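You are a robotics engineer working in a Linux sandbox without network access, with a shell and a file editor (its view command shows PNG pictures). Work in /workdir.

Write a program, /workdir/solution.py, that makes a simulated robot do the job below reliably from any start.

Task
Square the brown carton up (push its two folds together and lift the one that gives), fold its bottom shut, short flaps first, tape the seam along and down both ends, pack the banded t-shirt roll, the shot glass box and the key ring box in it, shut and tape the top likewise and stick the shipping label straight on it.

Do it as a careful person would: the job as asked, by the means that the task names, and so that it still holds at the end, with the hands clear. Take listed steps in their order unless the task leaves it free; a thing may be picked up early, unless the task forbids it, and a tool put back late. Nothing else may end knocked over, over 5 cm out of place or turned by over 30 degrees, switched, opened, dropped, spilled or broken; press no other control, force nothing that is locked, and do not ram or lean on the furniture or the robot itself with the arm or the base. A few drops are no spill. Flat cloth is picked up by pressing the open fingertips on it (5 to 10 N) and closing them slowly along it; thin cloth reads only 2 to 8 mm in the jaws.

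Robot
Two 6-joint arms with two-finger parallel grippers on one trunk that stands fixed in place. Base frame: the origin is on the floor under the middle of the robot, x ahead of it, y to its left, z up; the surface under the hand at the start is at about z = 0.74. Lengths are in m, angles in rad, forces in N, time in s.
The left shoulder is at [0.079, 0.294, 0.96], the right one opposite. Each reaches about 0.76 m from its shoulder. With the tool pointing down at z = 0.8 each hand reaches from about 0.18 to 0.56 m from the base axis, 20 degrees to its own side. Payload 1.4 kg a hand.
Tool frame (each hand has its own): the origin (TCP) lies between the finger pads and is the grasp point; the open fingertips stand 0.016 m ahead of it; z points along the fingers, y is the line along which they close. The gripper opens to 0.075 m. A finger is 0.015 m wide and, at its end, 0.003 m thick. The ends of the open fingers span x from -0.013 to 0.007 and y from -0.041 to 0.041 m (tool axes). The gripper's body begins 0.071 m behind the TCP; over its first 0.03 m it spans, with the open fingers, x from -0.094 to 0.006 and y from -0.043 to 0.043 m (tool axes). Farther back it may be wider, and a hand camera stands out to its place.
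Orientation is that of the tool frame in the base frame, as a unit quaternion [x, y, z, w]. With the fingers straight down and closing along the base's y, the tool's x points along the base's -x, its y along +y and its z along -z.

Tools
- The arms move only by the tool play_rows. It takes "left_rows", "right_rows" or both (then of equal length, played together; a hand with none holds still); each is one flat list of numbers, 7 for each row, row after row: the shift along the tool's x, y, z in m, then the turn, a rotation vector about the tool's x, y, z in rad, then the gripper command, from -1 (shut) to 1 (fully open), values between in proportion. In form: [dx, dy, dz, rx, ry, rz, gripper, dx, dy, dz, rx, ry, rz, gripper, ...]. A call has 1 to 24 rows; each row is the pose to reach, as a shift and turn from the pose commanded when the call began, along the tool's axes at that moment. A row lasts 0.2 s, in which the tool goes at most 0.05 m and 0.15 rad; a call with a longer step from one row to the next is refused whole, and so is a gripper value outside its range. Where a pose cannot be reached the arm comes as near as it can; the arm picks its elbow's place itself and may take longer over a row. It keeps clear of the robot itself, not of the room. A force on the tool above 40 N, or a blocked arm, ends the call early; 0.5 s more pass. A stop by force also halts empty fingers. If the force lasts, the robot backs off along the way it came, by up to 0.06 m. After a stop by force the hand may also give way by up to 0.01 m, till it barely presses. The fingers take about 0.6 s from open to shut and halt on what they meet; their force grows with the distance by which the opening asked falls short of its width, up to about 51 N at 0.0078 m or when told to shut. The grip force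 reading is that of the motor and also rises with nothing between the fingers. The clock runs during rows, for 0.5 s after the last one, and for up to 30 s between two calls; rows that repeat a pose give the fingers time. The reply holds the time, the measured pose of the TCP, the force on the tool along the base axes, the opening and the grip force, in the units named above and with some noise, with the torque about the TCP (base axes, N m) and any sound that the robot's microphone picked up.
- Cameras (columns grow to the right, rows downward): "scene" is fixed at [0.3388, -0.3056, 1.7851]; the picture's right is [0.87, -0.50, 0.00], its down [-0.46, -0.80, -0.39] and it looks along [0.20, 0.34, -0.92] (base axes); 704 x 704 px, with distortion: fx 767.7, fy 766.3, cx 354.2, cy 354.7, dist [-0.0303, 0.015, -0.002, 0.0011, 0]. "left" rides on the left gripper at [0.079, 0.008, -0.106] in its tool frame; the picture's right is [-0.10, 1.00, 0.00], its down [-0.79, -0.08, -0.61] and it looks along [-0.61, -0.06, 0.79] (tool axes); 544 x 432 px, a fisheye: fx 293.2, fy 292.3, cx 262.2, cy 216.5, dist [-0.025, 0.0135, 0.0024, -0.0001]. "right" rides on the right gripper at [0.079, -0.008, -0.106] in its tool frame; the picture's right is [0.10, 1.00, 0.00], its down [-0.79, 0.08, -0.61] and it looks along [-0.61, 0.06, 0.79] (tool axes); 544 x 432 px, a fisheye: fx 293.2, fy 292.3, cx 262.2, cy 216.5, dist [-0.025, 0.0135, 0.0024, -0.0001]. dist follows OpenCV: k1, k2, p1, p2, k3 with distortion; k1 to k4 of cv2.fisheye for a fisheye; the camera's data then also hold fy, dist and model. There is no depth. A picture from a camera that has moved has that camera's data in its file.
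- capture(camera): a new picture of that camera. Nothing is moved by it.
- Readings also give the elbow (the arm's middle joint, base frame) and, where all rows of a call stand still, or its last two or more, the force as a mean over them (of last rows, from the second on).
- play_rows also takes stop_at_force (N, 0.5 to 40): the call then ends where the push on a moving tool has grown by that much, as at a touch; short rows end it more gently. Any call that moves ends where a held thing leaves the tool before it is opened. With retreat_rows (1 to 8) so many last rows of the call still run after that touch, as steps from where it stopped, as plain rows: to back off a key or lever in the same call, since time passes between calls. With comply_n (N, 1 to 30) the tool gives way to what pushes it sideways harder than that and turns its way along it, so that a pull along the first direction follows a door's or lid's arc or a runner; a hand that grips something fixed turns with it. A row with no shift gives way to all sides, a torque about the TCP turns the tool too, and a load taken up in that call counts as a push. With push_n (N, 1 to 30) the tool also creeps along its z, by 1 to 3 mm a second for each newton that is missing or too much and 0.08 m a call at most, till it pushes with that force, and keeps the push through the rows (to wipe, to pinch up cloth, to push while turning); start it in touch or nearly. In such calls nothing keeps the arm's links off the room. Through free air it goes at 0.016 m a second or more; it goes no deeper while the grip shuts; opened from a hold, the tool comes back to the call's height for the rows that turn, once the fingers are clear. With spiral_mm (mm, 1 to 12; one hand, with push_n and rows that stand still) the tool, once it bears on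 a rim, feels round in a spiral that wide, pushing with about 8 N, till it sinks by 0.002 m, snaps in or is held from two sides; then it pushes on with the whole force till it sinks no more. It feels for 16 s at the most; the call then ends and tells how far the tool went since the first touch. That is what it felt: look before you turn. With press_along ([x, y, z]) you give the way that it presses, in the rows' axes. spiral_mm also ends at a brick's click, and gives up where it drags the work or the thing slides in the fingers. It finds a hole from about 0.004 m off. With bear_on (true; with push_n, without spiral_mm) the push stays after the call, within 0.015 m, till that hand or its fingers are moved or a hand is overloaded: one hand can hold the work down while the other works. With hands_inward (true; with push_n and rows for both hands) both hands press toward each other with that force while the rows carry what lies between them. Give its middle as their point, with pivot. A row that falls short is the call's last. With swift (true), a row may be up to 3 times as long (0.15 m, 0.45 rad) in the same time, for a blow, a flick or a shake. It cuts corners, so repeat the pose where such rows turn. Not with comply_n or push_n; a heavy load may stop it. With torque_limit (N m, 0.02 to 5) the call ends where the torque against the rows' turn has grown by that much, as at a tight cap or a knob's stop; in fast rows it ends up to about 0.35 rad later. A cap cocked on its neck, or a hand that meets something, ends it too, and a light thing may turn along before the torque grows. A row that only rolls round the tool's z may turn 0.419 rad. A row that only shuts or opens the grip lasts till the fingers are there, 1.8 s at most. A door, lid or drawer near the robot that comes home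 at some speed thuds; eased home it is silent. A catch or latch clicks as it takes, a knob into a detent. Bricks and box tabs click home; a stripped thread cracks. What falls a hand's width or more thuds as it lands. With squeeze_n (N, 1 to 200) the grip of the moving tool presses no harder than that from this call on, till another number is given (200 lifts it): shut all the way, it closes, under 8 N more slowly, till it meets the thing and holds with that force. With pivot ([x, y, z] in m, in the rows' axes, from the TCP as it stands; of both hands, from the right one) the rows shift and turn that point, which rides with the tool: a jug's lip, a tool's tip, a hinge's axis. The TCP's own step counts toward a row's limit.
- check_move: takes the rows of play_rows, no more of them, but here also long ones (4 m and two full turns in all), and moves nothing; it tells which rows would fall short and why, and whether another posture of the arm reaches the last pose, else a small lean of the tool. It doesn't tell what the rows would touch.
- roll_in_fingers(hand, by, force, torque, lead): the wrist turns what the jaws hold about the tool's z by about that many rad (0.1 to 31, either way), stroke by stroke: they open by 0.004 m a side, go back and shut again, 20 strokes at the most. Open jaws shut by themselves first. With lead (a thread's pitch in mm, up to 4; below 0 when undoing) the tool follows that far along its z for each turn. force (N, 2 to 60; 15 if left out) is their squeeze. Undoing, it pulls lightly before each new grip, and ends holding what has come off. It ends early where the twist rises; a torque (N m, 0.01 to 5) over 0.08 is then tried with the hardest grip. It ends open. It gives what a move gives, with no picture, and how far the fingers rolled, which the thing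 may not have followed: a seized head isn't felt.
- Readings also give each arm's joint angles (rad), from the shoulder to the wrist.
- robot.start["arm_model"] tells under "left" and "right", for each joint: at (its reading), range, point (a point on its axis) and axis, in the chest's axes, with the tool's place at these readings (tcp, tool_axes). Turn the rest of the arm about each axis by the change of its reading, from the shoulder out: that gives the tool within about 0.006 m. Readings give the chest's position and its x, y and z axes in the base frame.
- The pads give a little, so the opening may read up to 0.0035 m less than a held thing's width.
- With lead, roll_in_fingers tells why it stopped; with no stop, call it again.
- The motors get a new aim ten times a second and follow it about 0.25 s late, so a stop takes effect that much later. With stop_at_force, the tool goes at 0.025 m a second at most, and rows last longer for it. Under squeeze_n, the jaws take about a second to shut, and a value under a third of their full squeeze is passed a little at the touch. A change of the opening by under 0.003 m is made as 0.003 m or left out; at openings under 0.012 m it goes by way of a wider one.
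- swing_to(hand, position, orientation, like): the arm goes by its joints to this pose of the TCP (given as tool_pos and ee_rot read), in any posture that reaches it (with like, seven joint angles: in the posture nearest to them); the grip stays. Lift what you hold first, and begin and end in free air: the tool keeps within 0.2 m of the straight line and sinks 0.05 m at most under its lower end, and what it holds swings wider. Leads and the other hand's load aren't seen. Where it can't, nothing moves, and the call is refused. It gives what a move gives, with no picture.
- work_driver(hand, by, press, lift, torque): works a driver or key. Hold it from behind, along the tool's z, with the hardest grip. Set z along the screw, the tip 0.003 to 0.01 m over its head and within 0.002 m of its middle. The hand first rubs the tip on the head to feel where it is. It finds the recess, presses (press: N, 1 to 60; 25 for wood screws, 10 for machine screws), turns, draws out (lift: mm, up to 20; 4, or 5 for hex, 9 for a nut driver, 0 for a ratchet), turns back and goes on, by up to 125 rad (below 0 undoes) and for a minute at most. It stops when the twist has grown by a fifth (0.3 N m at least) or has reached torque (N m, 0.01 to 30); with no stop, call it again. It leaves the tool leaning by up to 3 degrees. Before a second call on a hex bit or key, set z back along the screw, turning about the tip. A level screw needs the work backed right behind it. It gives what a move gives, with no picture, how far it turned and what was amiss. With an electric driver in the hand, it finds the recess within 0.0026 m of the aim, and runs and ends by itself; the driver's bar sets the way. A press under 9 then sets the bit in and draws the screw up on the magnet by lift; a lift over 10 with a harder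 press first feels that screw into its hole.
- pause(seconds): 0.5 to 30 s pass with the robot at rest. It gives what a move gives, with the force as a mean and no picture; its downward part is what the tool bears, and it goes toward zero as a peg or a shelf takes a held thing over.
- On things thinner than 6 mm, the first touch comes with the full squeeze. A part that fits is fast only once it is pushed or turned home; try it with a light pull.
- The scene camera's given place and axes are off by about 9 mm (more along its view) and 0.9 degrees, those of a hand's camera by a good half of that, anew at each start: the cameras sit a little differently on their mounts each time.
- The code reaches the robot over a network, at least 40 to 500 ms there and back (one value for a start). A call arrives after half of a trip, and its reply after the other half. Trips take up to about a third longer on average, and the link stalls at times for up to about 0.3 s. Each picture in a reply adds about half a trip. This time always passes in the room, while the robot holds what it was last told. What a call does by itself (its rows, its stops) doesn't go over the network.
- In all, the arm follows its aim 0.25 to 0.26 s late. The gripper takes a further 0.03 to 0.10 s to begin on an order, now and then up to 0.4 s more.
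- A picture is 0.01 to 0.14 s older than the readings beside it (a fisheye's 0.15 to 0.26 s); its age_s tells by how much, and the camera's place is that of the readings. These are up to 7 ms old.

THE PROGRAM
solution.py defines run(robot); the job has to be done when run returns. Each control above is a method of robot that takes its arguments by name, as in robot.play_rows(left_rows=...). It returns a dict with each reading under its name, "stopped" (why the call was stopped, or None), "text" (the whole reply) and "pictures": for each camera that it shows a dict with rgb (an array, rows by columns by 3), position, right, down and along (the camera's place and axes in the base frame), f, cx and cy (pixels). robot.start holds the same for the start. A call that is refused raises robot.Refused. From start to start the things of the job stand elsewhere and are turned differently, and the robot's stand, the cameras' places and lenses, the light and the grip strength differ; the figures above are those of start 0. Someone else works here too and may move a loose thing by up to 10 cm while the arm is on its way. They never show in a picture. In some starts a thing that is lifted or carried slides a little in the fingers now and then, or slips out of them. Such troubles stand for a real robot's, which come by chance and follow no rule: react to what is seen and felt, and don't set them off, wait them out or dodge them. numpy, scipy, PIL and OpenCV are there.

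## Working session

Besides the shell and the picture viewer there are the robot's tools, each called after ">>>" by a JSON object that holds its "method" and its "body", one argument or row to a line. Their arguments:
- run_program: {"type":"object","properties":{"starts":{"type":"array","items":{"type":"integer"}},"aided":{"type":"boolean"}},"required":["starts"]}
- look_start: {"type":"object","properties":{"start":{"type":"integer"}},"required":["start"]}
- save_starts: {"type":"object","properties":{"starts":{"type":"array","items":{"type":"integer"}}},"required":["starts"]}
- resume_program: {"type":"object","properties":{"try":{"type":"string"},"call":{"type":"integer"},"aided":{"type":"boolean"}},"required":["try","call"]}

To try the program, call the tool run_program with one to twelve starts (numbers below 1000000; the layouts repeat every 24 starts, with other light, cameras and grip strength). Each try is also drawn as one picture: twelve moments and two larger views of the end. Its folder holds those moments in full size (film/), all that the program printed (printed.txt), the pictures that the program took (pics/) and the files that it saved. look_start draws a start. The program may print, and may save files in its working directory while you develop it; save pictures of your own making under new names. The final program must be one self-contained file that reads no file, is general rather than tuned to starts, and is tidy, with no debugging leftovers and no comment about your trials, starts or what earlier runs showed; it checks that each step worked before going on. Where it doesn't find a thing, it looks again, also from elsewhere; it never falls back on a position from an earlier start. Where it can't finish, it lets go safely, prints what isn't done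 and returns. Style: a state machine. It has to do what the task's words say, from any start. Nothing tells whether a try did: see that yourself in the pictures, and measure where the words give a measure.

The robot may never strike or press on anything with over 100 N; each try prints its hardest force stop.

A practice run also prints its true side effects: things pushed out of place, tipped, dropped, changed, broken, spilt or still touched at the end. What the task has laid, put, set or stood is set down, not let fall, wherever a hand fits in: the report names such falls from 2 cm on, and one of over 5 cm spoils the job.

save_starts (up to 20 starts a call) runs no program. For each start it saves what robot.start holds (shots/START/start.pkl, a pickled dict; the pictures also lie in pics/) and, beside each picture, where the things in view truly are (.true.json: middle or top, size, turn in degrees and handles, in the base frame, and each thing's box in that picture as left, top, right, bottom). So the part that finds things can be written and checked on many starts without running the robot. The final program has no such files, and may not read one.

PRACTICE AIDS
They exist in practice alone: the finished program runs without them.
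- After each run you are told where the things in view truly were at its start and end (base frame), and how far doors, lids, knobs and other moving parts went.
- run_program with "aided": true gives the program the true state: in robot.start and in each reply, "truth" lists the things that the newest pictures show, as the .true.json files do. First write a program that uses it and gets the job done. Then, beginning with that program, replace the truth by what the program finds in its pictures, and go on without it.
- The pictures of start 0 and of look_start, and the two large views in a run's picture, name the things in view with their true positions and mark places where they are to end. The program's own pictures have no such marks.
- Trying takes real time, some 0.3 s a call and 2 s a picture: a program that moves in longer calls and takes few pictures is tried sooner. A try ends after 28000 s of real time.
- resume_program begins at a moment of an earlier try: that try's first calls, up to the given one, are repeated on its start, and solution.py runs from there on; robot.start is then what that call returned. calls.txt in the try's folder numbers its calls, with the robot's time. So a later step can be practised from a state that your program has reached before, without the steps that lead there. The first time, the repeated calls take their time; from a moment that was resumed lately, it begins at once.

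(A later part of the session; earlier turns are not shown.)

```bash
cd /workdir; cat src/7_bench*
```

```text
# ------------------------------------------------------------------------------------------------ looking and handling

Held = namedtuple("Held", "name grip home")


def aside_pose(arm, azimuth):
    """A hand drawn in near its shoulder, swung outward by the azimuth."""
    axes = rot(UP, arm.side * azimuth)
    return pose(arm.base + axes @ [0.24, 0, 0.04], axes @ axes_zx([0.3, 0, -1], -X))


def carried(name, grip):
    """The load of a thing that is held by the given grip."""
    back = inv(grip)
    if name == GUN:
        balls = np.column_stack([apply(back, GUN_BALLS[:, :3]), GUN_BALLS[:, 3]])
        return Load(balls, GUN_WEIGHT, apply(back, GUN_MIDDLE), apply(back, ROLLER))
    length, width, height = GOODS[name].size
    centres = apply(back, grid([(width - length) / 2, 0, (length - width) / 2], [0], [height / 2]))
    return Load(np.column_stack([centres, [0.03] * 3]), 1.0, centres[1])


def jaws_for(name):
    return 0.06 if name == GUN else GOODS[name].size[1] + 0.02


class Bench:
    """What is known of the things on the table, and the ways to find them, take them and put them down."""

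    def __init__(self, robot):
        self.rig = Rig(robot)
        self.eyes = Eyes(self.rig)
        self.arms = self.left, self.right = self.rig.arms
        self.carton, self.places, self.clutter, self.view = None, {}, np.zeros(MAP_SHAPE), None

    def room(self, *skip):
        skip += tuple(arm.held.name for arm in self.arms if arm.held)
        boxes = [b for name, T in self.places.items() if name not in skip for b in thing_boxes(name, T)]
        return Room(boxes + (self.carton.boxes() if self.carton and CARTON not in skip else []), self.clutter)

    def travel(self, arm, goal, width=None, margin=0.02):
        arm.travel(goal, self.room(), width, margin)

    def rest(self, arm, azimuth=0):
        if not near(arm.goal, aside_pose(arm, azimuth), 0.02, 8):
            self.travel(arm, aside_pose(arm, azimuth), margin=0.015)

    def clear_view(self, points, arms, allowed=0.03):
        """Swings those of the arms aside that hide the points from the scene camera."""
        for arm in arms:
            if self.eyes.hidden(points, arm) > allowed:
                self.rest(arm, min((0, 20, 40, 60, -15), key=lambda azimuth: 0.0002 * abs(azimuth)
                                   + max(self.eyes.hidden(points, arm, aside_pose(arm, azimuth)), allowed)))

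    def peer(self, arm, target):
        """A picture of a place from a hand's camera."""
        def eye(turn, pitch, distance):
            way = heading(arm.bearing(target) + turn)
            along = way * cos(pitch) - UP * sin(pitch)
            return [tip(target - distance * along, axes_zx(along, -way - UP) @ rot(Y, 18), CAMERA_IN_TOOL)]

        options = itertools.product((0, -25, 25), (40, 55, 70, 85, 100), (0.25, 0.3, 0.35))
        best = choose(arm, eye, options, replace(self.room(), other_arm=arm.other.shape()), hand_balls(WIDE_OPEN),
                      lambda turn, pitch, distance: 0.002 * (abs(turn) + abs(pitch - 80)))
        self.travel(arm, eye(*best)[0], WIDE_OPEN)
        return self.eyes.hand(arm)

    def views(self, points, arms):
        """Views of some points: from above, then with the arms swung right out, then from the hands' cameras."""
        if self.eyes.last.outside(points).mean() < 0.5:
            self.clear_view(points, arms)
            yield self.eyes.scene()
            for arm in arms:
                self.rest(arm, 60)
            yield self.eyes.scene()
        middle = points.mean(0)
        for arm in sorted(arms, key=lambda arm: -arm.side * middle[1]):
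            for shift in ((0, 0), (0.12, 0), (-0.08, 0), (0, 0.13), (0, -0.13)):
                with suppress(Trouble):
                    yield self.peer(arm, middle + [*shift, 0])
            self.rest(arm, 20)

    def search(self, what, finder, points, arms=None):
        for view in self.views(points, self.arms if arms is None else arms):
            found = finder(view)
            if found is not None:
                self.view = view
                return found
        raise Trouble(f"the {what} is not to be seen")

    def find(self, name, arms=None):
        """Finds a loose thing afresh, near where it was last seen."""
        was = self.places[name]
        points = np.vstack([box_points(b, 3) for b in thing_boxes(name, was)])
        self.places[name] = self.search(name, lambda view: find_thing(view, name, was), points, arms)
        return self.places[name]

    def find_carton(self, arms=None):
        guess = self.carton
        points = np.vstack([box_points(b, 3) for b in guess.boxes()])
        self.carton = self.search(CARTON, lambda view: find_carton(view, guess), points, arms)
        return self.carton

    def approach(self, name, arm, pose_for, width, arms=None):
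        """Brings a hand to the pose that `pose_for` gives for a thing's place, and makes sure that the thing is still there."""
        for _ in range(3):
            place = self.places[name]
            self.travel(arm, pose_for(place), width, 0.015)
            if still_there(self.eyes.hand(arm), name, place) or still_there(self.eyes.scene(), name, place):
                return place
            if near(self.find(name, arms), place, 0.005, 4):
                self.travel(arm, pose_for(place), width, 0.015)
                return place
        raise Trouble(f"the {name} does not stay in its place")

    def pick_up(self, name, arm, grip_for, arms=None):
        """Takes a thing from the table by the grip that `grip_for` gives for its place, and returns that grip."""
        width, squeeze = (HANDLE_WIDTH, 200) if name == GUN else (GOODS[name].size[1], GOODS[name].squeeze)
        place = self.approach(name, arm, lambda T: backed(T @ grip_for(T), 0.065), jaws_for(name), arms)
        grip = grip_for(place)
        arm.move(place @ grip, step=0.02)
        if arm.at[2, 3] - arm.goal[2, 3] > 0.012 or abs(arm.grip(0, squeeze) - width) > 0.006:
            raise Trouble(f"the {name} is not in the jaws")
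        self.eyes.hand(arm)
        arm.held, arm.load = Held(name, grip, place), carried(name, grip)
        arm.move(raised(place @ grip, 0.06), step=0.02)
        if arm.opening < width - 0.008:
            raise Trouble(f"the {name} has slipped out")
        return grip

    def set_down(self, arm, place):
        name, T = arm.held.name, place @ arm.held.grip
        self.travel(arm, raised(T, 0.05))
        arm.move(raised(T, 0.003), step=0.015)
        arm.load = Load()
        arm.move(raised(T, -0.002), hold=1)
        arm.grip(jaws_for(name))
        arm.held, self.places[name] = None, place
        arm.move(backed(T, 0.065))

    def draw_clear(self, arm):
        """After a setback: lets go of a flap, and draws the hand off whatever it touches."""
        if arm.held and arm.opening < 0.01:
            name, grip, home = arm.held
            self.places[name], arm.held = level(*(arm.at @ inv(grip))[:2, 3], home[2, 3], yaw_of(home)), None
        arm.move(arm.at, ORIGIN)
        if arm.held:
            ways = [moved(arm.at, [0, arm.side * aside, 0.03]) for aside in (0.02, 0)]
        else:
            arm.load = Load()
            arm.grip(max(arm.opening, 0.02))
            ways = [raised(backed(arm.at, back), up) for back, up in ((0.045, 0.015), (0.02, 0.035), (0, 0.04), (0.04, 0))]
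        ways = [T for T in ways if arm.reach(T) > 0.03]
        if ways:
            arm.move(ways[0], step=0.015)

    def let_go(self):
        """Draws both hands clear and sets down what they hold."""
        for arm in self.arms:
            with suppress(Trouble):
                self.draw_clear(arm)
        for arm in self.arms:
            if arm.held:
                with suppress(Trouble):
                    self.rest(arm.other)
                with suppress(Trouble):
                    self.set_down(arm, arm.held.home)

    def free_spot(self, name, spots, liked, arm, grips, room):
        """The place for a thing, of the spots (x, y, yaw), that is clear and near the liked one, and where the hand can
        take it by each kind of grip; `grips` lists for each kind the grips that would do."""
        outline = np.vstack([box_points(b, 4) for b in thing_boxes(name, pose())])
        places = np.array([level(x, y, liked[2, 3], yaw) for x, y, yaw in spots])
        points = outline @ np.swapaxes(places[:, :3, :3], 1, 2) + places[:, None, :3, 3]
        clear = np.minimum(room.distances(points).min((1, 2)), points[..., 0].min(1) - TABLE_EDGE + 0.015)
        cost = 12 * np.maximum(0.025 - clear, 0) + 0.06 * self.eyes.last.outside(points).any(1)
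        cost += np.linalg.norm(spots[:, :2] - liked[:2, 3], axis=1) + 0.0005 * np.abs(wrapped(spots[:, 2] - yaw_of(liked)))
        best = np.argsort(cost)[:1500]
        best = best[clear[best] > 0.003]
        if not len(best):
            raise Trouble(f"there is no room for the {name}")
        tool = hand_balls(jaws_for(name))
        eases = np.min([np.max([ease(arm, places[best, None] @ [grip, raised(grip, 0.06), backed(grip, 0.065)], room, tool)
                                for grip in kind], 0) for kind in grips], 0)
        k = np.argmin(cost[best] + 3 * np.maximum(0.2 - eases, 0))
        note("spot", name, spots[best[k]], round(clear[best[k]], 3), round(eases[k], 2))
        return places[best[k]]
```

```bash
cd /workdir; sed -n 1,380p src/8_job.py
```

```text
# ---------------------------------------------------------------------------------------------------- poses for steps

# Joint angles at which a hand's camera sees the table from many sides.
CALIBRATION_POSTURES = np.array([(-0.1, -0.8, 2.3, 0.7, 1.4, -1.3), (1.2, 0.6, 1.6, 1.0, 2.2, -1.2), (1.1, 0.6, 1.8, 0.7, 2.7, -0.7),
                                 (0.7, 0.4, 1.3, 1.0, 2.0, 1.0), (0.6, 0.6, 1.5, 0.8, 1.2, 1.4), (0.1, 0.0, 2.7, -0.6, 0.7, 1.1),
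                                 (0.0, 0.5, 1.8, 1.2, 0.8, 1.5), (-0.5, 0.8, 1.4, 1.3, 0.8, 0.5)])
LATCH_SPOT, TAPE_SPOT = (0.37, 0.06, 73), (0.43, 0.012, 23)
FLATS = [lying(*spot, FLAT_SHEAR) for spot in grid(np.arange(0.42, 0.471, 0.01), np.arange(-0.04, 0.121, 0.02), range(60, 86, 5))]
CARTON_AREA = [box(level(x, y, TABLE, yaw), [-0.11, -0.08, 0], [0.11, 0.08, 0.25]) for x, y, yaw in (LATCH_SPOT, TAPE_SPOT, (0.36, 0.04, 5))]
SPADE_JAWS, HOLD_JAWS = 0.05, 0.07

# The carton's way while it is turned over: the place and yaw of the axis, the turn about it and the left hand's slope.
ROLL_WAY = np.array([(0.40, -0.03, 0.94, 20, 0, 10), (0.38, -0.03, 0.99, 16, 45, 3), (0.37, -0.01, 1.02, 12, 90, 3),
                     (0.39, 0.02, 0.98, 4, 135, -14), (0.37, 0.04, 0.91, 5, 180, -20), (0.36, 0.04, 0.835, 5, 180, -33)])


def top_grip(height, lean=0, flip=0, tilt=0, along=0.0):
    """The grip on a good from above, across its width, in the good's frame."""
    return pose([along, 0, height], rot(UP, flip) @ rot(X, tilt) @ rot(Y, lean) @ DOWN)


def packing_grip(good, flip):
    return top_grip(good.grip_height, 7, flip) @ pose([0.008, 0, 0])


def carry_grip(lean):
    """The grip on the gun's handle that reaches it wherever it lies, in the gun's frame."""
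    return pose([0.03, 0, -0.004], axes_zx([sin(lean), 0, -cos(lean)], -X))


def crease_frame(carton):
    """The frame on the table under the crease that the right wall turns about: x to the far end, y to the left fold."""
    crease = apply(carton.frame, [-HALF_LONG + HALF_WIDE * sin(carton.shear), 0, 0])
    return level(crease[0], crease[1], TABLE, yaw_of(carton.frame) - 90)


def pin_pose(C, x, z, lean=22):
    """The shut left fingers at the near edge of the lowest flap."""
    return C @ tip([x, 0.11, z], axes_zx([sin(lean), 0, -cos(lean)], Y))


def spade_pose(C, angle, radius=None, along=-0.07):
    """The right hand's lower finger under the right wall, when that has risen by the angle."""
    radius = radius or max(0.136 - 0.0004 * angle, 0.128)
    place = [along, -radius * cos(angle) - 0.002 * sin(angle), 0.001 + radius * sin(angle)]
    axes = rot(UP, max(-15 - yaw_of(C), 0) * cos(angle / 2) ** 2) @ axes_zx([0, 1.4, -1], -X)
    return C @ tip(place, axes, FINGERTIP - np.sign(axes[2, 1]) * SPADE_JAWS / 2 * Y)


def pinch_pose(flap, along, lean, flip, depth=0.062, askew=0):
    """The pinch on a flap's free edge."""
    return flap @ pose([along, 0, depth], rot(X, askew) @ axes_zy([sin(lean), 0, -cos(lean)], flip * Y))


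def on_flap(carton, k, angle, along, radius=0.058, off=0.004):
    """The place just outside a flap that is folded in by the angle."""
    return apply(carton.flap(k, angle), [along, -off, radius])


def flap_push(carton, k, angle, force):
    """A push that folds a flap, kept steep so that it does not shove the carton away."""
    return force * (0.6 * cos(angle) * carton.hinge(k)[:3, 1] - UP)


def hold_pose(S, place, across, pitch):
    """The open right fingers astride the seam, in the frame S of the carton's top."""
    axes = axes_zx([cos(across) * cos(pitch), sin(across) * cos(pitch), -sin(pitch)], -heading(across))
    return S @ tip(place, axes, FINGERTIP + 0.007 * X)


def gun_pose(S, s, z, slope, y=0.0, lean=0):
    """The gun with its roller at (s, y, z) in the frame S of the carton's top, its handle raised by the slope and leaning to +y."""
    x_axis, y_axis = -X * cos(slope) - UP * sin(slope), -X * sin(slope) + UP * cos(slope)
    return S @ tip([s, y, z], rot(X, -lean) @ np.column_stack([x_axis, y_axis, np.cross(x_axis, y_axis)]), ROLLER)


def nip_pose(L, place, pitch, askew, flip, jaws=0.0):
    """The tip of the lower finger at a place in a label's frame, with the jaws one above the other."""
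    return L @ tip(place, rot(Y, pitch) @ axes_zy(heading(askew), flip * UP), FINGERTIP - flip * jaws / 2 * Y)


# --------------------------------------------------------------------------------------------------------------- job

class Job(Bench):
    """The state machine. Each state looks at how things stand, does one step, checks it and names the next state."""

    TRIES = 4
    STEPS = ("square the carton up", "fold and tape the bottom", "pack the goods", "fold and tape the top",
             "put the tape gun back", "stick the label on")
    AFTER_SETBACK = {"prise": "place_flat", "square_up": "place_flat", "stand_up": "place_flat", "fold_short": "close", "latch": "close",
                     "shut_long": "close", "tape": "close"}

    def __init__(self, robot):
        super().__init__(robot)
        self.state, self.steps_done, self.setbacks = "calibrate", 0, Counter()
        self.gun_home = self.gun_stand = self.opening_area = None
        self.to_park, self.to_pack = list(GOODS), list(GOODS)

    def run(self):
        while self.state:
            try:
                self.step()
            except Trouble as trouble:
                print(f"{self.state}: {trouble}")
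                self.let_go()
                key = (self.state, self.steps_done, len(self.to_park), len(self.to_pack))
                self.setbacks[key] += 1
                if self.setbacks[key] >= self.TRIES:
                    print("Not done: " + "; ".join(self.STEPS[self.steps_done:]))
                    return
                self.state = self.AFTER_SETBACK.get(self.state, self.state)

    def step(self):
        if self.left.held or self.right.held:
            raise Trouble("a hand is not free")
        self.state = getattr(self, self.state)()

    def calibrate(self):
        """Works out how far the arms and cameras are off, from how the hands' cameras see the things on the table."""
        for arm in self.arms:
            self.rest(arm, 55)
        scene, hand_views = self.eyes.scene(), []
        places = {name: T for name in LOOKS if (T := find_thing(scene, name)) is not None}
        if flat := find_flat(scene):
            places[CARTON] = level(*flat.frame[:3, 3], yaw_of(flat.frame))
        for arm in self.arms:
            for T in Links(arm.side).forward(CALIBRATION_POSTURES)[0]:
                self.travel(arm, T, 0.0, 0.015)
                arm.move(T, hold=1)
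                view = self.eyes.hand(arm)
                hand_views.append((arm.side, arm.read, view))
            self.rest(arm, 55)
        marks, after = landmarks(scene, places), self.eyes.scene()
        unmoved = [(middle, look) for middle, look in marks if look.likeness(after, look.points + middle * [1, 1, 0]) > 0.85]
        if len(unmoved) < max(len(marks) - 2, 5):
            raise Trouble("the things have moved meanwhile")
        self.eyes.calibration = calibrated(scene, unmoved, hand_views)
        for arm in self.arms:
            arm.adopt(self.eyes.calibration.links[arm.side])
        return "survey"

    def survey(self):
        """Finds all things, maps the clutter, and picks the places for opening the carton and for the tape gun."""
        for arm in self.arms:
            self.rest(arm, 55)
        table, view = grid(np.linspace(0.22, 0.72, 11), np.linspace(-0.42, 0.52, 19), [TABLE + 0.02]), self.eyes.scene()
        carton, places = find_flat(view) or self.search(CARTON, find_flat, table[np.abs(table[:, 1] - 0.05) < 0.2]), {}
        for name in LOOKS:
            places[name] = find_thing(view, name)
            if places[name] is None:
                side = 1 if name == GUN or (name in GOODS and GOODS[name].hand == "left") else -1
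                places[name] = self.search(name, lambda other: find_thing(other, name), table[side * table[:, 1] > 0])
        self.carton, self.places, self.gun_home = carton, places, places[GUN]
        corners = ((self.left, 0.55, 0.44), (self.left, 0.3, 0.36), (self.right, 0.3, -0.36))
        self.clutter = clutter_map([view, *(self.peer(arm, np.array([x, y, TABLE])) for arm, x, y in corners)], self.room().boxes)
        grips = [[TAPE_GRIP], [carry_grip(lean) for lean in (15, 25, 35)]]
        spots = grid(np.arange(0.34, 0.59, 0.015), np.arange(0.15, 0.37, 0.015), np.arange(50, 101, 10))
        self.gun_stand = self.free_spot(GUN, spots, level(0.47, 0.26, GUN_HEIGHT, 70), self.left, grips, Room(CARTON_AREA, self.clutter))
        flat = max(FLATS, key=lambda flat: self.opening_room(flat, self.room(CARTON, *GOODS)))
        self.opening_area = [flat.boxes()[0], box(crease_frame(flat), [-0.09, -0.27, 0], [0.05, 0, 0.02])]
        return "park"

    def park(self):
        """Moves the next good out of the area that the carton and the gun need."""
        if not self.to_park:
            return "place_flat"
        name = self.to_park[0]
        good = GOODS[name]
        arm, tool, packing = getattr(self, good.hand), hand_balls(jaws_for(name)), [packing_grip(good, flip) for flip in (0, 180)]
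        room = Room(self.room(name).boxes + CARTON_AREA + self.opening_area + thing_boxes(GUN, self.gun_stand), self.clutter)

        def grip_for(place):
            def poses(*option):
                return [backed(place @ top_grip(good.grip_height, *option), back) for back in (0, 0.065)]

            options = itertools.product(range(-50, 51, 10), (0, 180), (0, -10, 10, -18, 18), (0, -0.022, 0.022))
            return top_grip(good.grip_height, *choose(arm, poses, options, self.room(name), tool,
                                                      lambda lean, flip, tilt, along: 0.004 * abs(lean) + 0.012 * abs(tilt) + 4 * abs(along)))

        place = self.find(name)
        packable = max(ease(arm, [place @ grip, raised(place @ grip, 0.07)], room, tool) for grip in packing) > 0.15
        if not packable or room.distances(box_points(thing_boxes(name, place)[0], 4)).min() < 0.025:
            grip = self.pick_up(name, arm, grip_for)
            spots = grid(np.arange(0.24, 0.62, 0.02), arm.side * np.arange(0.18, 0.6, 0.02), np.arange(-180, 180, 15))
            liked = level(0.27, arm.side * 0.32, TABLE, 0 if grip[0, 0] < 0 else 180)
            self.set_down(arm, self.free_spot(name, spots, liked, arm, [[grip], packing], room))
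        self.to_park.pop(0)
        return "park"

    def opening_room(self, flat, room):
        """How much room the hands and the walls have if the flat carton is opened where it is (1 for a comfortable amount)."""
        C = crease_frame(flat)
        pins = [pin_pose(C, -0.139, 0.025, 33), pin_pose(C, -0.12, -0.012)]
        spades = [spade_pose(C, 0, 0.172), spade_pose(C, 5, 0.18), spade_pose(C, 5, 0.175, -0.03), spade_pose(C, 140, along=-0.03)]
        hand = room.clearances(self.right, self.right.solve(spades)[0], hand_balls(SPADE_JAWS))[:, 1 + len(STAND):].min()
        walls = np.vstack([box_points(flat.boxes()[0], 8), apply(C, grid(np.linspace(-0.125, 0.125, 8), [0.26], [0.05]))])
        return min(self.left.reach(pins).min() / 0.2, self.right.reach(spades).min() / 0.2, hand / 0.02 + 0.5, room.distances(walls).min() / 0.025)

    def slide_flat(self, goal):
        """One stroke of two pressing fingertips that takes the flat carton toward a goal, by 50 degrees at most."""
        yaw = yaw_of(self.carton.frame)
        turn = wrapped(yaw_of(goal) - yaw)
        stroke = turn / np.ceil(max(abs(turn), 1) / 50)
        start, end = level(*self.carton.frame[:2, 3], TABLE, yaw), level(*goal[:2, 3], TABLE, yaw + stroke)
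        room, outline = self.room(CARTON), grid(np.linspace(-0.18, 0.18, 9), np.linspace(-0.125, 0.125, 7), [0.005])

        def way_by(dx, dy, late):
            middle = level(*(start[:2, 3] + end[:2, 3]) / 2 + [dx, dy], TABLE, yaw + late * stroke)
            last = end if stroke == turn else moved(end, [dx, dy, 0])
            return [blend(A, B, t) for A, B in ((start, middle), (middle, last)) for t in (0.34, 0.67, 1)]

        def cost(option):
            points = np.array([apply(T, outline) for T in way_by(*option)])
            clear = np.minimum(room.distances(points).min((1, 2)), points[..., 0].min(1) - 0.165)
            return np.hypot(*option[:2]) + 0.02 * abs(option[2] - 0.5) + 5 * np.maximum(0.012 - clear, 0).sum()

        way = way_by(*min(itertools.product((0, -0.02, 0.02, 0.04), np.arange(-0.06, 0.061, 0.02), (0.5, 0.1, 0.9)), key=cost))

        def finger_way(arm):
            spot = rot(UP, 90 - yaw - stroke / 2) @ [arm.side * 0.105, 0, 0]

            def poses(lean):
                return [tip(apply(T, spot), axes_zx([sin(lean), -0.25 * arm.side, -cos(lean)], -X)) for T in (start, *way)]

            return poses(*choose(arm, poses, grid(range(-10, 41, 5)), room, hand_balls(0), lambda lean: 0.004 * abs(lean)))

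        fingers = {arm: finger_way(arm) for arm in self.arms}
        for arm, poses in fingers.items():
            self.travel(arm, raised(poses[0], 0.045), 0.0)
        self.rig.go({arm: [raised(poses[0], 0.006)] * 2 for arm, poses in fingers.items()}, step=0.008, hold=1,
                    push=dict.fromkeys(self.arms, [ORIGIN, -5 * UP]))
        self.rig.go({arm: [raised(T, arm.at[2, 3] - T[2, 3]) for T in poses[1:]] for arm, poses in fingers.items()}, step=0.012, hold=1,
                    push={arm: 2 * unit(np.diff(np.array(poses)[:, :3, 3], axis=0) + 1e-6) - 5 * UP for arm, poses in fingers.items()})
        self.rig.go({arm: [arm.at, raised(arm.at, 0.045)] for arm in self.arms}, step=0.02, push=dict.fromkeys(self.arms, ORIGIN))
        self.carton = lying(*way[-1][:2, 3], yaw_of(way[-1]), FLAT_SHEAR)

    def place_flat(self):
        """Slides the flat carton to where it can be opened, with its bottom end toward the robot."""
        for _ in range(8):
            carton = self.find_carton()
            if carton.standing:
                return "fetch_gun"
            if carton.shear < 78:
                return "square_up" if carton.shear > 15 else "stand_up"
            now, *rooms = np.minimum([self.opening_room(flat, self.room(CARTON)) for flat in (carton, *FLATS)], 1.3)
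            note("opening room", now, max(rooms))
            if now > min(max(rooms) - 0.35, 0.8) and 53 < yaw_of(carton.frame) < 92:
                return "prise"
            self.slide_flat(FLATS[np.argmax([room - np.dot(apart(flat.frame, carton.frame), (1, 0.003)) for flat, room in zip(FLATS, rooms)])].frame)
        raise Trouble("the flat carton does not follow the fingers")

    def prise(self):
        """Pins the lowest flap by the ledge that juts out, then pushes the right fold toward the left one and lifts it."""
        left, right, C = self.left, self.right, crease_frame(self.carton)
        feel = {left: pin_pose(C, -0.139, 0), right: spade_pose(C, 0, 0.172)}
        for arm, jaws in zip(self.arms, (0.0, SPADE_JAWS)):
            self.travel(arm, raised(feel[arm], 0.025), jaws, 0.015)
        self.rig.go({arm: raised(T, -0.007) for arm, T in feel.items()}, step=0.005, hold=1)
        floor = {arm: arm.at[2, 3] - T[2, 3] for arm, T in feel.items()}
        hover = {left: raised(feel[left], floor[left] + 0.004), right: raised(feel[right], floor[right] + 0.002)}
        self.rig.go(hover, step=0.005)
        for arm, T in hover.items():
            arm.settle(T, 2)
        left.move(moved(left.goal, 0.018 * C[:3, 0]), step=0.003)
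        note("slid", left.at[2, 3] - feel[left][2, 3] - floor[left])
        ledge = moved(left.goal, 0.003 * C[:3, 0] - 0.005 * UP)
        left.move([ledge, ledge], [ORIGIN, 3 * C[:3, 0] - 12 * UP], step=0.003, hold=1)
        note("ledge", left.at[2, 3] - feel[left][2, 3] - floor[left], list(floor.values()), apply(inv(C) @ left.at, FINGERTIP))
        if left.at[2, 3] - feel[left][2, 3] - floor[left] > 0.0048:
            raise Trouble("the fingers have missed the ledge")

        def spade(angle):
            return raised(spade_pose(C, angle), (floor[right] + 0.001) * cos(angle))

        right.move(spade(0), step=0.004)
        right.move([spade(a) for a in range(2, 25, 2)])
        note("lag", right.at[:3, 3] - right.goal[:3, 3])
        if right.goal[2, 3] - right.at[2, 3] < 0.007:
            raise Trouble("the fold rises without the walls opening")
        right.move([spade(a) for a in range(26, 47, 2)], hold=2)
        check("up")
        right.move([spade(a) for a in range(40, 4, -5)] + [spade_pose(C, 5, 0.18)], step=0.02)
        self.unpin()
        self.carton = lying(*apply(C, [0.005, HALF_LONG - HALF_WIDE * sin(77), 0])[:2], yaw_of(C) + 90, 77.0)
        check("prised")
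        return "square_up"

    def unpin(self):
        self.left.move([self.left.at, raised(backed(self.left.at, 0.03), 0.005)], ORIGIN, step=0.01)

    def square_up(self):
        """Pins the lowest flap further in and takes the walls well past square, from where they spring back to it."""
        left, right, C = self.left, self.right, crease_frame(self.carton)
        risen = np.clip(82 - self.carton.shear, 3, 50)

        def spade(angle, radius=None):
            return spade_pose(C, angle, radius, -0.03)

        self.travel(left, pin_pose(C, -0.139, 0.025, 33), 0.0, 0.015)
        self.travel(right, spade(risen, 0.177), SPADE_JAWS, 0.015)
        pin = pin_pose(C, -0.111, 0, 33)
        left.move([pin_pose(C, -0.135, 0.013, 33), raised(pin, 0.013), pin, pin], [ORIGIN] * 3 + [-15 * UP], step=0.005, hold=1)
        note("pin", left.at[2, 3] - pin[2, 3])
        right.move(spade(risen), step=0.01)
        right.move([spade(a) for a in np.linspace(risen, 140, 30)], hold=4)
        check("over")
        right.move([spade(a) for a in range(135, 54, -10)] + [spade(45, 0.16)])
        self.unpin()
        self.carton = lying(*apply(C, [0, HALF_LONG, 0])[:2], yaw_of(C) + 90, 4.0)
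        if abs(self.find_carton().shear) > 15:
            raise Trouble("the carton has not stayed square")
        return "stand_up"

    def stand_up(self):
        """Takes the tube by its upper bottom flap and stands it up, bottom upward."""
        right, carton = self.right, self.carton
        goal = carton.at(level(*LATCH_SPOT[:2], TABLE + 0.125, LATCH_SPOT[2]))

        def way(along, lean, flip, askew):
            poses = []
            for t, lift in ((0, 0), (0, 0.06), (0.25, 0.075), (0.5, 0.075), (0.75, 0.06), (1, 0.03), (1, 0)):
                flap = carton.at(raised(blend(carton.frame, goal.frame, t), lift)).flap(3, 0)
                poses.append(pinch_pose(flap, along, lean, flip, 0.054, askew + t * (5 - askew)))
            return [backed(poses[0], 0.055), *poses, backed(poses[-1], 0.05)]

        options = itertools.product(np.arange(-0.025, 0.051, 0.0125), range(20, 51, 5), (1, -1), (10, 14, 18, 22))
        best = choose(right, way, options, self.room(CARTON), hand_balls(0.02),
                      lambda along, lean, flip, askew: 2 * abs(along) + 0.002 * lean + 0.012 * askew)
        note("stand", best)
        before, grip, *lifted, down, after = way(*best)
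        self.rest(self.left)
        self.travel(right, before, 0.06, 0.015)
        right.move(grip, step=0.015)
        if right.grip(0) < 0.0012:
            raise Trouble("the flap is not in the jaws")
        right.move(lifted, step=0.025, turn=5)
        right.move(down, step=0.01, hold=1)
        right.grip(0.04)
        right.move(after)
        self.carton = goal
        if not self.find_carton().standing:
            raise Trouble("the carton does not stand")
        self.steps_done = 1
        return "fetch_gun"

    def move_gun(self, goal):
        def grip_for(place):
            def poses(lean):
                return [T for P in (place @ carry_grip(lean), goal @ carry_grip(lean)) for T in (P, backed(P, 0.065), raised(P, 0.06))]

            return carry_grip(*choose(self.left, poses, grid(range(0, 61, 5)), self.room(GUN), hand_balls(0.03), lambda lean: 0.002 * lean))

        self.find(GUN)
        self.pick_up(GUN, self.left, grip_for)
        self.set_down(self.left, goal)

    def fetch_gun(self):
        """Lays the tape gun where the left hand can take it the way that taping needs."""
        self.move_gun(self.gun_stand)
        return "close"

    def close(self):
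        """Looks how far the flaps at the upper end are folded."""
        short = min(self.find_carton().flaps[k] for k in SHORT_FLAPS)
        return "fold_short" if short < 40 else "latch" if short < 75 else "shut_long"

    def at_spot(self, spot):
        return near(self.carton.frame, level(spot[0], spot[1], self.carton.frame[2, 3], spot[2]), 0.016, 4.5)

    def fold(self, arm, k, spot, angle=None):
        """Pinches a flap, slides the carton by it to a spot, and breaks its crease by bending it to the angle."""
        here = self.carton
        there = here if self.at_spot(spot) else here.at(level(spot[0], spot[1], here.frame[2, 3], spot[2]))
        now = here.flaps[k]
        last = now if angle is None else angle

        def poses(*option):
            first, *later = (pinch_pose(flap, *option) for flap in (here.flap(k), there.flap(k), there.flap(k, last)))
            return [backed(first, 0.045), first, *later]
```

```bash
cd /workdir; sed -n 381,729p src/8_job.py
```

```text
        span = 0.08 if k in LONG_FLAPS else 0.03
        options = list(itertools.product(np.linspace(-span, span, 5), range(-50, 51, 10), (1, -1)))
        if k in LONG_FLAPS and angle:
            options = [(-0.093, lean, 1) for lean in (54, 58, 62, 66, 70)]
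        options = [option for option in options if arm.reach(poses(*option)[:2]).min() > 0.08]
        if not options:
            raise Trouble(f"the {arm.name} hand cannot reach the flap")
        room = Room(self.room(CARTON).boxes + there.boxes(k), self.clutter)
        grip = choose(arm, lambda *o: poses(*o)[2:], options, room, hand_balls(0.004), lambda along, lean, flip: 0.001 * abs(lean) + 0.5 * abs(along))
        note("fold", arm.name, k, grip)
        self.rest(arm.other)
        self.travel(arm, poses(*grip)[0], 0.05, 0.015)
        arm.move(poses(*grip)[1], step=0.02)
        if arm.grip(0) < 0.0012:
            raise Trouble("the flap is not in the jaws")
        if there is not here:
            way = [raised(pinch_pose(here.at(blend(here.frame, there.frame, t)).flap(k), *grip), 0.004) for t in (0.25, 0.5, 0.75, 1)]
            arm.move(way, step=0.02, turn=4.5)
            arm.settle(way[-1])
            self.carton = there
        if angle is not None:
            arm.move([pinch_pose(there.flap(k, a), *grip) for a in np.linspace(now, angle, 9)[1:]], hold=2)
            last = max(now, angle / 2)
            arm.move([pinch_pose(there.flap(k, a), *grip) for a in np.linspace(angle, last, 4)[1:]])
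        arm.grip(0.04)
        arm.move(backed(pinch_pose(there.flap(k, last), *grip), 0.05))
        self.carton = there.folded(k, last)
        self.find_carton()

    def fold_short(self):
        """Breaks the creases of the short flaps and sweeps both in past square, so that they stay half shut."""
        for k in SHORT_FLAPS:
            if self.carton.flaps[k] < 15:
                self.fold(self.left, k, LATCH_SPOT, 50)
        if not self.at_spot(LATCH_SPOT):
            self.fold(self.right, 3, LATCH_SPOT)
        carton = self.carton
        if min(carton.flaps[k] for k in SHORT_FLAPS) < 12:
            raise Trouble("a short flap's crease has not given")

        def fingers(arm, angles):
            s, k = arm.side, 0 if arm is self.left else 2
            axes = [rot(X, -7.5 - 2.5 * s) @ axes_zx([-s * sin(22 - 0.07 * a), 0, -cos(22 - 0.07 * a)], Y) for a in angles]
            return [tip(on_flap(carton, k, a, 0.025 * s), carton.frame[:3, :3] @ R) for a, R in zip(angles, axes)]

        for arm in self.arms:
            self.travel(arm, fingers(arm, [5])[0], 0.0, 0.012)
        self.rig.go({arm: fingers(arm, range(10, 106, 5)) for arm in self.arms}, hold=2)
        check("swept")
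        self.rig.go({arm: fingers(arm, range(95, 34, -10)) for arm in self.arms})
        self.carton = carton.folded(0, 53).folded(2, 53)
        if min(self.find_carton().flaps[k] for k in SHORT_FLAPS) < 40:
            raise Trouble("a short flap has sprung back")
        return "latch"

    def latch(self):
        """Holds both short flaps down with the left fingers while the first long flap is folded over their edges."""
        left, right, carton, F = self.left, self.right, self.carton, self.carton.frame

        def skid(height):
            return F @ tip([-0.058, -0.028, 0.047 + height], axes_zx([-cos(47), 0, -sin(47)], UP), FINGERTIP - 0.013 * X)

        def pinch(angle):
            return pinch_pose(carton.flap(1, angle), 0.085, -68, -1)

        def finger(angle):
            return tip(on_flap(carton, 1, angle, -0.04), F[:3, :3] @ axes_zx([-0.5, -0.6, -1], Y))

        self.rest(right)
        self.travel(left, skid(0.06), 0.0, 0.012)
        left.load = Load(point=np.array([-0.05, 0, -0.025]))
        left.move([skid(0.04), skid(0.02), skid(-0.008)], [ORIGIN, -3 * UP, -5 * UP], step=0.008)
        self.carton = carton.folded(0, 90).folded(2, 90)
        check("skid")
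        now = carton.flaps[1]
        self.travel(right, raised(backed(pinch(now), 0.01), 0.035), 0.05, 0.012)
        right.move(pinch(now), step=0.02)
        if right.grip(0) < 0.0012:
            raise Trouble("the flap is not in the jaws")
        right.move([pinch(a) for a in np.linspace(now, 72, 12)[1:]], hold=2)
        self.carton = self.carton.folded(1, 70)
        check("bent")
        left.move(skid(0.075), ORIGIN, step=0.02)
        left.load = Load()
        self.travel(left, raised(finger(70), 0.025), 0.0, 0.012)
        left.move([finger(72)] * 2, [ORIGIN, flap_push(carton, 1, 72, 5)], step=0.008)
        check("finger")
        right.grip(0.016)
        right.move(backed(pinch(72), 0.045), step=0.02)
        left.move([finger(80), finger(90)], [flap_push(carton, 1, 80, 6), -7 * UP], step=0.008, hold=2)
        check("pressed")
        left.move([finger(a) for a in (80, 60, 40, 25)], ORIGIN)
        self.carton = self.carton.folded(1, 40).folded(0, 86).folded(2, 86)
        if min(self.find_carton().flaps[k] for k in SHORT_FLAPS) < 75:
            raise Trouble("a short flap has not stayed under the long one")
        return "shut_long"

    def shut_long(self):
        """Folds both long flaps down and holds them with the right fingers astride the seam."""
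        self.find(GUN)
        self.find_carton()
        if not self.at_spot(TAPE_SPOT):
            self.fold(self.right, 3, TAPE_SPOT)
        if self.carton.flaps[3] < (30 if self.to_pack else 22):
            self.fold(self.right, 3, TAPE_SPOT, 77 if self.to_pack else 65)
        left, right, carton, F = self.left, self.right, self.carton, self.carton.frame

        def finger(angle):
            return tip(on_flap(carton, 1, angle, 0.055, 0.06), F[:3, :3] @ axes_zx([0.4, -0.9, -1], Y))

        def fork(angle):
            return hold_pose(F, apply(inv(F), on_flap(carton, 3, angle, 0.067, 0.056)) + heading(145) * HOLD_JAWS / 2, 55, 42)

        self.rest(right)
        self.travel(left, moved(finger(carton.flaps[1] - 15), 0.01 * F[:3, 1]), 0.0, 0.015)
        self.travel(right, raised(fork(carton.flaps[3] - 10), 0.04), HOLD_JAWS, 0.015)
        right.move(fork(carton.flaps[3] - 10), step=0.02)
        steps = (((38, 0), (30, 0)), ((50, 2), (40, 1.5)), ((60, 3), (46, 2.5)), ((75, 4.5), (46, 2.5)), ((90, 7), (46, 2.5)),
                 ((90, 7), (60, 3.5)), ((90, 7), (75, 4.5)), ((90, 7), (90, 7)))
        self.rig.go({left: [finger(a) for (a, _), _ in steps], right: [fork(a) for _, (a, _) in steps]}, step=0.006,
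                    push={left: [flap_push(carton, 1, *step) for step, _ in steps], right: [flap_push(carton, 3, *step) for _, step in steps]})
        check("shut")
        self.rig.go({}, push={left: ORIGIN, right: -14 * UP})
        left.move(raised(finger(85), 0.05))
        self.carton = replace(carton, flaps=(90.0,) * 4)
        if min(self.find_carton([left]).flaps[k] for k in LONG_FLAPS) < 75:
            raise Trouble("a long flap is not down")
        return "tape"

    def tape(self):
        """Lays one strip up the near end, along the seam and down the far end. The roller finds the walls and edges by feel."""
        left, right, S = self.left, self.right, raised(self.carton.frame, HALF_HIGH)
        grip, along = raised(self.pick_up(GUN, left, lambda place: TAPE_GRIP, [left]), 0.004), S[:3, 0]

        def check_grip():
            nonlocal grip
            seen = gun_grip(self.eyes.hand(left), left.at)
            if np.linalg.norm(apply(grip @ inv(seen), ROLLER) - ROLLER) > 0.006:
                grip = seen

        def gun(*place, **leaning):
            return gun_pose(S, *place, **leaning) @ grip

        def roller():
            return apply(inv(S) @ left.at @ inv(grip), ROLLER)[::2]

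        def expect(rips, height=None):
            note("roller", 1000 * roller(), self.rig.sounds.count("rip"))
            if height is not None and abs(roller()[1] - height) > 0.008:
                raise Trouble("the roller does not run on the carton")
            if "snap" in self.rig.sounds or self.rig.sounds.count("rip") < rips:
                raise Trouble("the tape does not take hold")

        self.travel(left, gun(-0.03, 0.045, 85, 0.11))
        check_grip()
        left.move(gun(-0.075, 0.035, 94, 0.052), step=0.02)
        left.move(gun(-0.075, 0.006, 94, 0.052), -4 * UP, step=0.006, hold=2)
        top = roller()[1] - ROLLER_RADIUS
        note("top", top)
        way = ((-0.08, 0.032, 0.05), (-0.125, 0.027, 0.025), (-0.141, 0, 0.012), (-0.141, -0.04, 0))
        left.move([gun(s, top + z, 94, y, lean=5) for s, z, y in way], ORIGIN, step=0.02)
        check_grip()
        self.rig.sounds.clear()
        left.move(gun(-0.11, top - 0.04, 94, lean=5), 4 * along, step=0.006, hold=2)
        check("wall", S)
        expect(0)
        left.move(gun(roller()[0], top - 0.007, 94, lean=5), 4.2 * along + 0.5 * UP, step=0.006)
        wall = roller()[0]
        for s, z in ((0, -0.002), (0, 0.001), (0, 0.004), (0, 0.007), (0.002, 0.01), (0.006, 0.013), (0.012, 0.015), (0.02, 0.016)):
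            note("  edge", 1000 * (roller() - [wall, top]))
            if roller()[0] > wall + ROLLER_RADIUS:
                break
            left.move(gun(wall + s, top + z, 94, lean=5), 2.5 * along)
        if roller()[0] < wall + ROLLER_RADIUS or roller()[1] < top + 0.005:
            raise Trouble("the roller does not get over the edge")
        z = top + ROLLER_RADIUS
        left.move([gun(wall + 0.021, z, 95, lean=4), gun(wall + 0.055, z, 98)], -5.5 * UP, step=0.008)
        check("top", S)
        expect(3, z)
        right.move([right.goal, raised(right.goal, 0.03)], ORIGIN, step=0.02)
        self.travel(right, hold_pose(S, [-0.07, -0.10, 0.03], 55, 45), margin=0.012)
        check_grip()
        left.move([gun(0.0, z, 90), gun(0.06, z + 0.005, 50)], step=0.01, turn=3.5)
        check("mid", S)
        expect(6, z)
        hold = hold_pose(S, [-0.055, -0.005, 0], 45, 55)
        self.travel(right, raised(hold, 0.025), margin=0.012)
        right.move([hold, hold], [ORIGIN, -14 * UP], step=0.008)
        check_grip()
        left.move(gun(wall + 0.195, z + 0.007, 42), step=0.01, turn=3.5)
        z = roller()[1]
        for s in wall + np.arange(0.2, 0.28, 0.005):
            left.move(gun(s, z, 42))
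            if roller()[1] < z - 0.005:
                break
        note("far edge", s - wall)
        left.move(gun(roller()[0], z - 0.025, 42), -5 * along, step=0.005)
        wall, laid = roller()[0], self.rig.sounds.count("rip")
        left.move(gun(wall, z - 0.012, 42), step=0.005)
        left.move([gun(wall, z - 0.03, 42), gun(wall, z - 0.054, 42)], -5 * along - 1.5 * UP, step=0.006)
        check("down", S)
        expect(laid + 1)
        z = roller()[1]
        left.move([gun(wall + 0.01, z, 45), gun(wall + 0.045, z + 0.01, 55), gun(wall + 0.035, 0.05, 60)], ORIGIN, step=0.012)
        note("sounds", Counter(self.rig.sounds))
        right.move([right.goal, raised(right.goal, 0.04)], ORIGIN, step=0.02)
        self.set_down(left, self.gun_stand)
        carton = self.find_carton()
        note("taped", seam_taped(self.view, carton))
        if min(carton.flaps) < 80 or seam_taped(self.view, carton) < 0.85:
            raise Trouble("the tape does not cover the seam")
        self.steps_done += 1
        return "turn_over" if self.to_pack else "return_gun"

    def turn_over(self):
        """Clamps the carton between both hands above its middle and rolls it over onto its taped bottom."""
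        if min(self.find_carton().flaps) < 75:
            return "pack"
        F = self.carton.frame

        def fingers(arm, stop, out=0.0):
            x, y, z, yaw, turn, slope = stop
            axes = rot(Y, turn - 7) @ axes_zy([0, -cos(slope), -sin(slope)], X) if arm is self.left else axes_zx([0.23, 0.82, -0.52], -X)
            return level(x, y, z, yaw) @ tip([0, arm.side * (HALF_WIDE + BOARD / 2 + out), 0], axes, FINGERTIP - 0.003 * X)

        def press(arm, stop):
            return -12 * arm.side * heading(stop[3] + 90) + 0.6 * UP

        first = np.array([*F[:2, 3], F[2, 3] - 0.042, yaw_of(F), 0, 30])
        stops = np.vstack([first, ROLL_WAY])
        stops = [a + t * (b - a) for a, b in zip(stops, stops[1:]) for t in (0.25, 0.5, 0.75, 1)]
        for arm, jaws in zip(self.arms, (0.06, 0.0)):
            self.travel(arm, fingers(arm, first, 0.03), jaws)
        self.rig.go({arm: fingers(arm, first) for arm in self.arms}, step=0.01)
        self.rig.go({}, hold=2, push={arm: press(arm, first) for arm in self.arms})
        self.rig.go({arm: [fingers(arm, stop) for stop in stops] for arm in self.arms}, step=0.015, turn=5.7,
                    push={arm: [press(arm, stop) for stop in stops] for arm in self.arms})
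        check("rolled")
        self.rig.go({}, push=dict.fromkeys(self.arms, ORIGIN))
        self.rig.go({arm: fingers(arm, stops[-1], 0.03) for arm in self.arms}, step=0.015)
        self.carton = self.carton.reversed().at(level(0.355, 0.04, TABLE + HALF_HIGH, 5))
        if min(self.find_carton().under) < 75:
            raise Trouble("the carton has not come over")
        return "pack"

    def pack(self):
        """Lays the roll along the right wall and stacks the two boxes along the left one."""
        if not self.to_pack:
            self.steps_done = 3
            return "close"
        name = self.to_pack[0]
        good = GOODS[name]
        arm = getattr(self, good.hand)
        self.find(name)
        inside = level(*self.find_carton().frame[:2, 3], TABLE + 2 * BOARD, yaw_of(self.carton.frame))

        def grip_for(place):
            return max((packing_grip(good, flip) for flip in (0, 180)), key=lambda grip: arm.reach([place @ grip, raised(place @ grip, 0.07)]).min())

        self.rest(arm.other)
        self.pick_up(name, arm, grip_for)
        low = sum(other.size[2] for n, other in GOODS.items() if n not in self.to_pack and other.hand == good.hand) + good.grip_height + 0.003
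        stops = ((0, 0, 0.225, -10, 15), (-0.02, 0.5, 0.13, 5, good.lean), (-0.02, 0.7, 0.09, 9, good.lean),
                 (-0.007, 0.85, 0.06, 8, good.lean), (-0.01, 1, 0, 7, good.lean))

        def way_in(steeper):
            return [inside @ pose([x, -arm.side * share * good.side, max(z, low)], rot(X, -arm.side * lean) @ rot(Y, pitch - steeper * (z > 0)) @ DOWN)
                    for x, share, z, pitch, lean in stops]

        way = way_in(*choose(arm, way_in, grid((0, 4, 8)), self.room(CARTON), hand_balls(0), lambda steeper: 0.02 * steeper))
        self.travel(arm, way[0], margin=0.015)
        arm.move(way[1:4], step=0.015)
        arm.move(way[4], step=0.01, hold=1)
        note("low", arm.at[:3, 3] - way[4][:3, 3])
        arm.load = Load()
        arm.grip(arm.opening + 0.012)
        arm.held = None
        self.to_pack.pop(0)
        arm.move(way[3::-1], step=0.02)
        return "pack"

    def return_gun(self):
        self.move_gun(self.gun_home)
        self.steps_done = 5
        return "label"

    def label(self):
        """Peels the label off by its free end, lays it on the carton far end first, and wipes it down."""
        left, right, L = self.left, self.right, self.find(LABEL)
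        S = raised(self.find_carton().frame, HALF_HIGH) @ pose([0, 0.022, 0])
        goal, end, free = S @ pose(0.006 * X), np.array([-LABEL_LENGTH / 2 + 0.017, 0, 0]), LABEL_LENGTH - 0.017

        def nip_place(slope):
            chord = free - 0.002 * slope / 40
            return np.array([LABEL_LENGTH / 2 - chord * cos(slope), 0, chord * sin(slope)])

        def lay(slope, askew, flip, jaws=0.0):
            return nip_pose(goal, nip_place(slope), 24, askew, flip, jaws)

        def poses(pitch, *hold):
            return [backed(nip_pose(L, end, pitch, *hold), 0.04), nip_pose(L, end, pitch, *hold), lay(40, *hold), moved(lay(4, *hold), -0.04 * goal[:3, 0])]

        def wiper(s, y, z=0.0):
            return S @ tip([s, y, z], axes_zx([-0.1, -0.7, -1], Y))

        options = itertools.product(range(20, 51, 5), range(-30, 41, 10), (1, -1))
        pitch, *hold = choose(right, poses, options, self.room(LABEL, CARTON), hand_balls(0.04), lambda pitch, askew, _: 0.008 * abs(pitch - 25) + 0.004 * abs(askew))
        note("label", pitch, hold)
        nip, flip = nip_pose(L, end, pitch, *hold), hold[1]
        self.travel(right, backed(nip, 0.04), 0.04, 0.015)
        right.move(nip, step=0.01, hold=1)
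        right.grip(0)
        right.move([moved(nip, L[:3, :3] @ shift) for shift in ([-0.003, 0, 0.025], [-0.01, 0, 0.06], [-0.03, 0, 0.12])], step=0.012)
        right.load = Load(np.array([[0, -flip * 0.005, 0.05, 0.035], [0, -flip * 0.02, 0.09, 0.035]]))
        self.travel(right, raised(lay(40, *hold), 0.025), margin=0.015)
        right.load = Load()
        hanging = goal @ pose(nip_place(40) + 0.025 * UP, rot(Y, 28)) @ pose(-end)
        error = self.search(LABEL, lambda view: label_error(view, hanging), apply(hanging, PRINT_LOOK.points[::50] * [1, 1, 0]), [left])
        goal = goal @ inv(level(0, error[1, 3], 0, yaw_of(error)))
        right.move(raised(lay(40, *hold), 0.015), step=0.015)
        right.move([raised(lay(40, *hold), -0.003)] + [lay(slope, *hold) for slope in (30, 20, 12, 4)], step=0.007)
        self.travel(left, wiper(0.02, 0, 0.03), 0.04, 0.015)
        left.move(wiper(0.02, 0), -6 * UP, step=0.01, hold=2)
        right.jaws = 0.012
        right.move(lay(4, *hold, 0.012), hold=3)
        out = moved(lay(4, *hold, 0.012), -0.04 * goal[:3, 0])
        right.move([out, raised(out, 0.03)], step=0.008)
        self.rest(right, 20)
        for y in (0, -0.024, 0.024):
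            left.move([raised(left.goal, 0.012), wiper(0, y, 0.012)], ORIGIN, step=0.02)
            left.move([wiper(0, y), wiper(0.03, y), wiper(-0.033, y)], -6 * UP, step=0.01)
        left.move(raised(left.goal, 0.04), ORIGIN, step=0.02)
        self.rest(left, 20)
        return "inspect"

    def inspect(self):
        """Looks whether the label lies straight on the shut carton, with both hands clear."""
        S = raised(self.find_carton().frame, HALF_HIGH) @ pose([0, 0.022, 0])
        error = self.search(LABEL, lambda view: label_error(view, S), apply(S, PRINT_LOOK.points[::50] * [1, 1, 0]))
        if abs(yaw_of(error)) > 5:
            print(f"The label is {abs(yaw_of(error)):.0f} degrees askew.")
        for arm in self.arms:
            self.rest(arm, 20)
        self.steps_done = 6
        return None


def run(robot):
    Job(robot).run()
```

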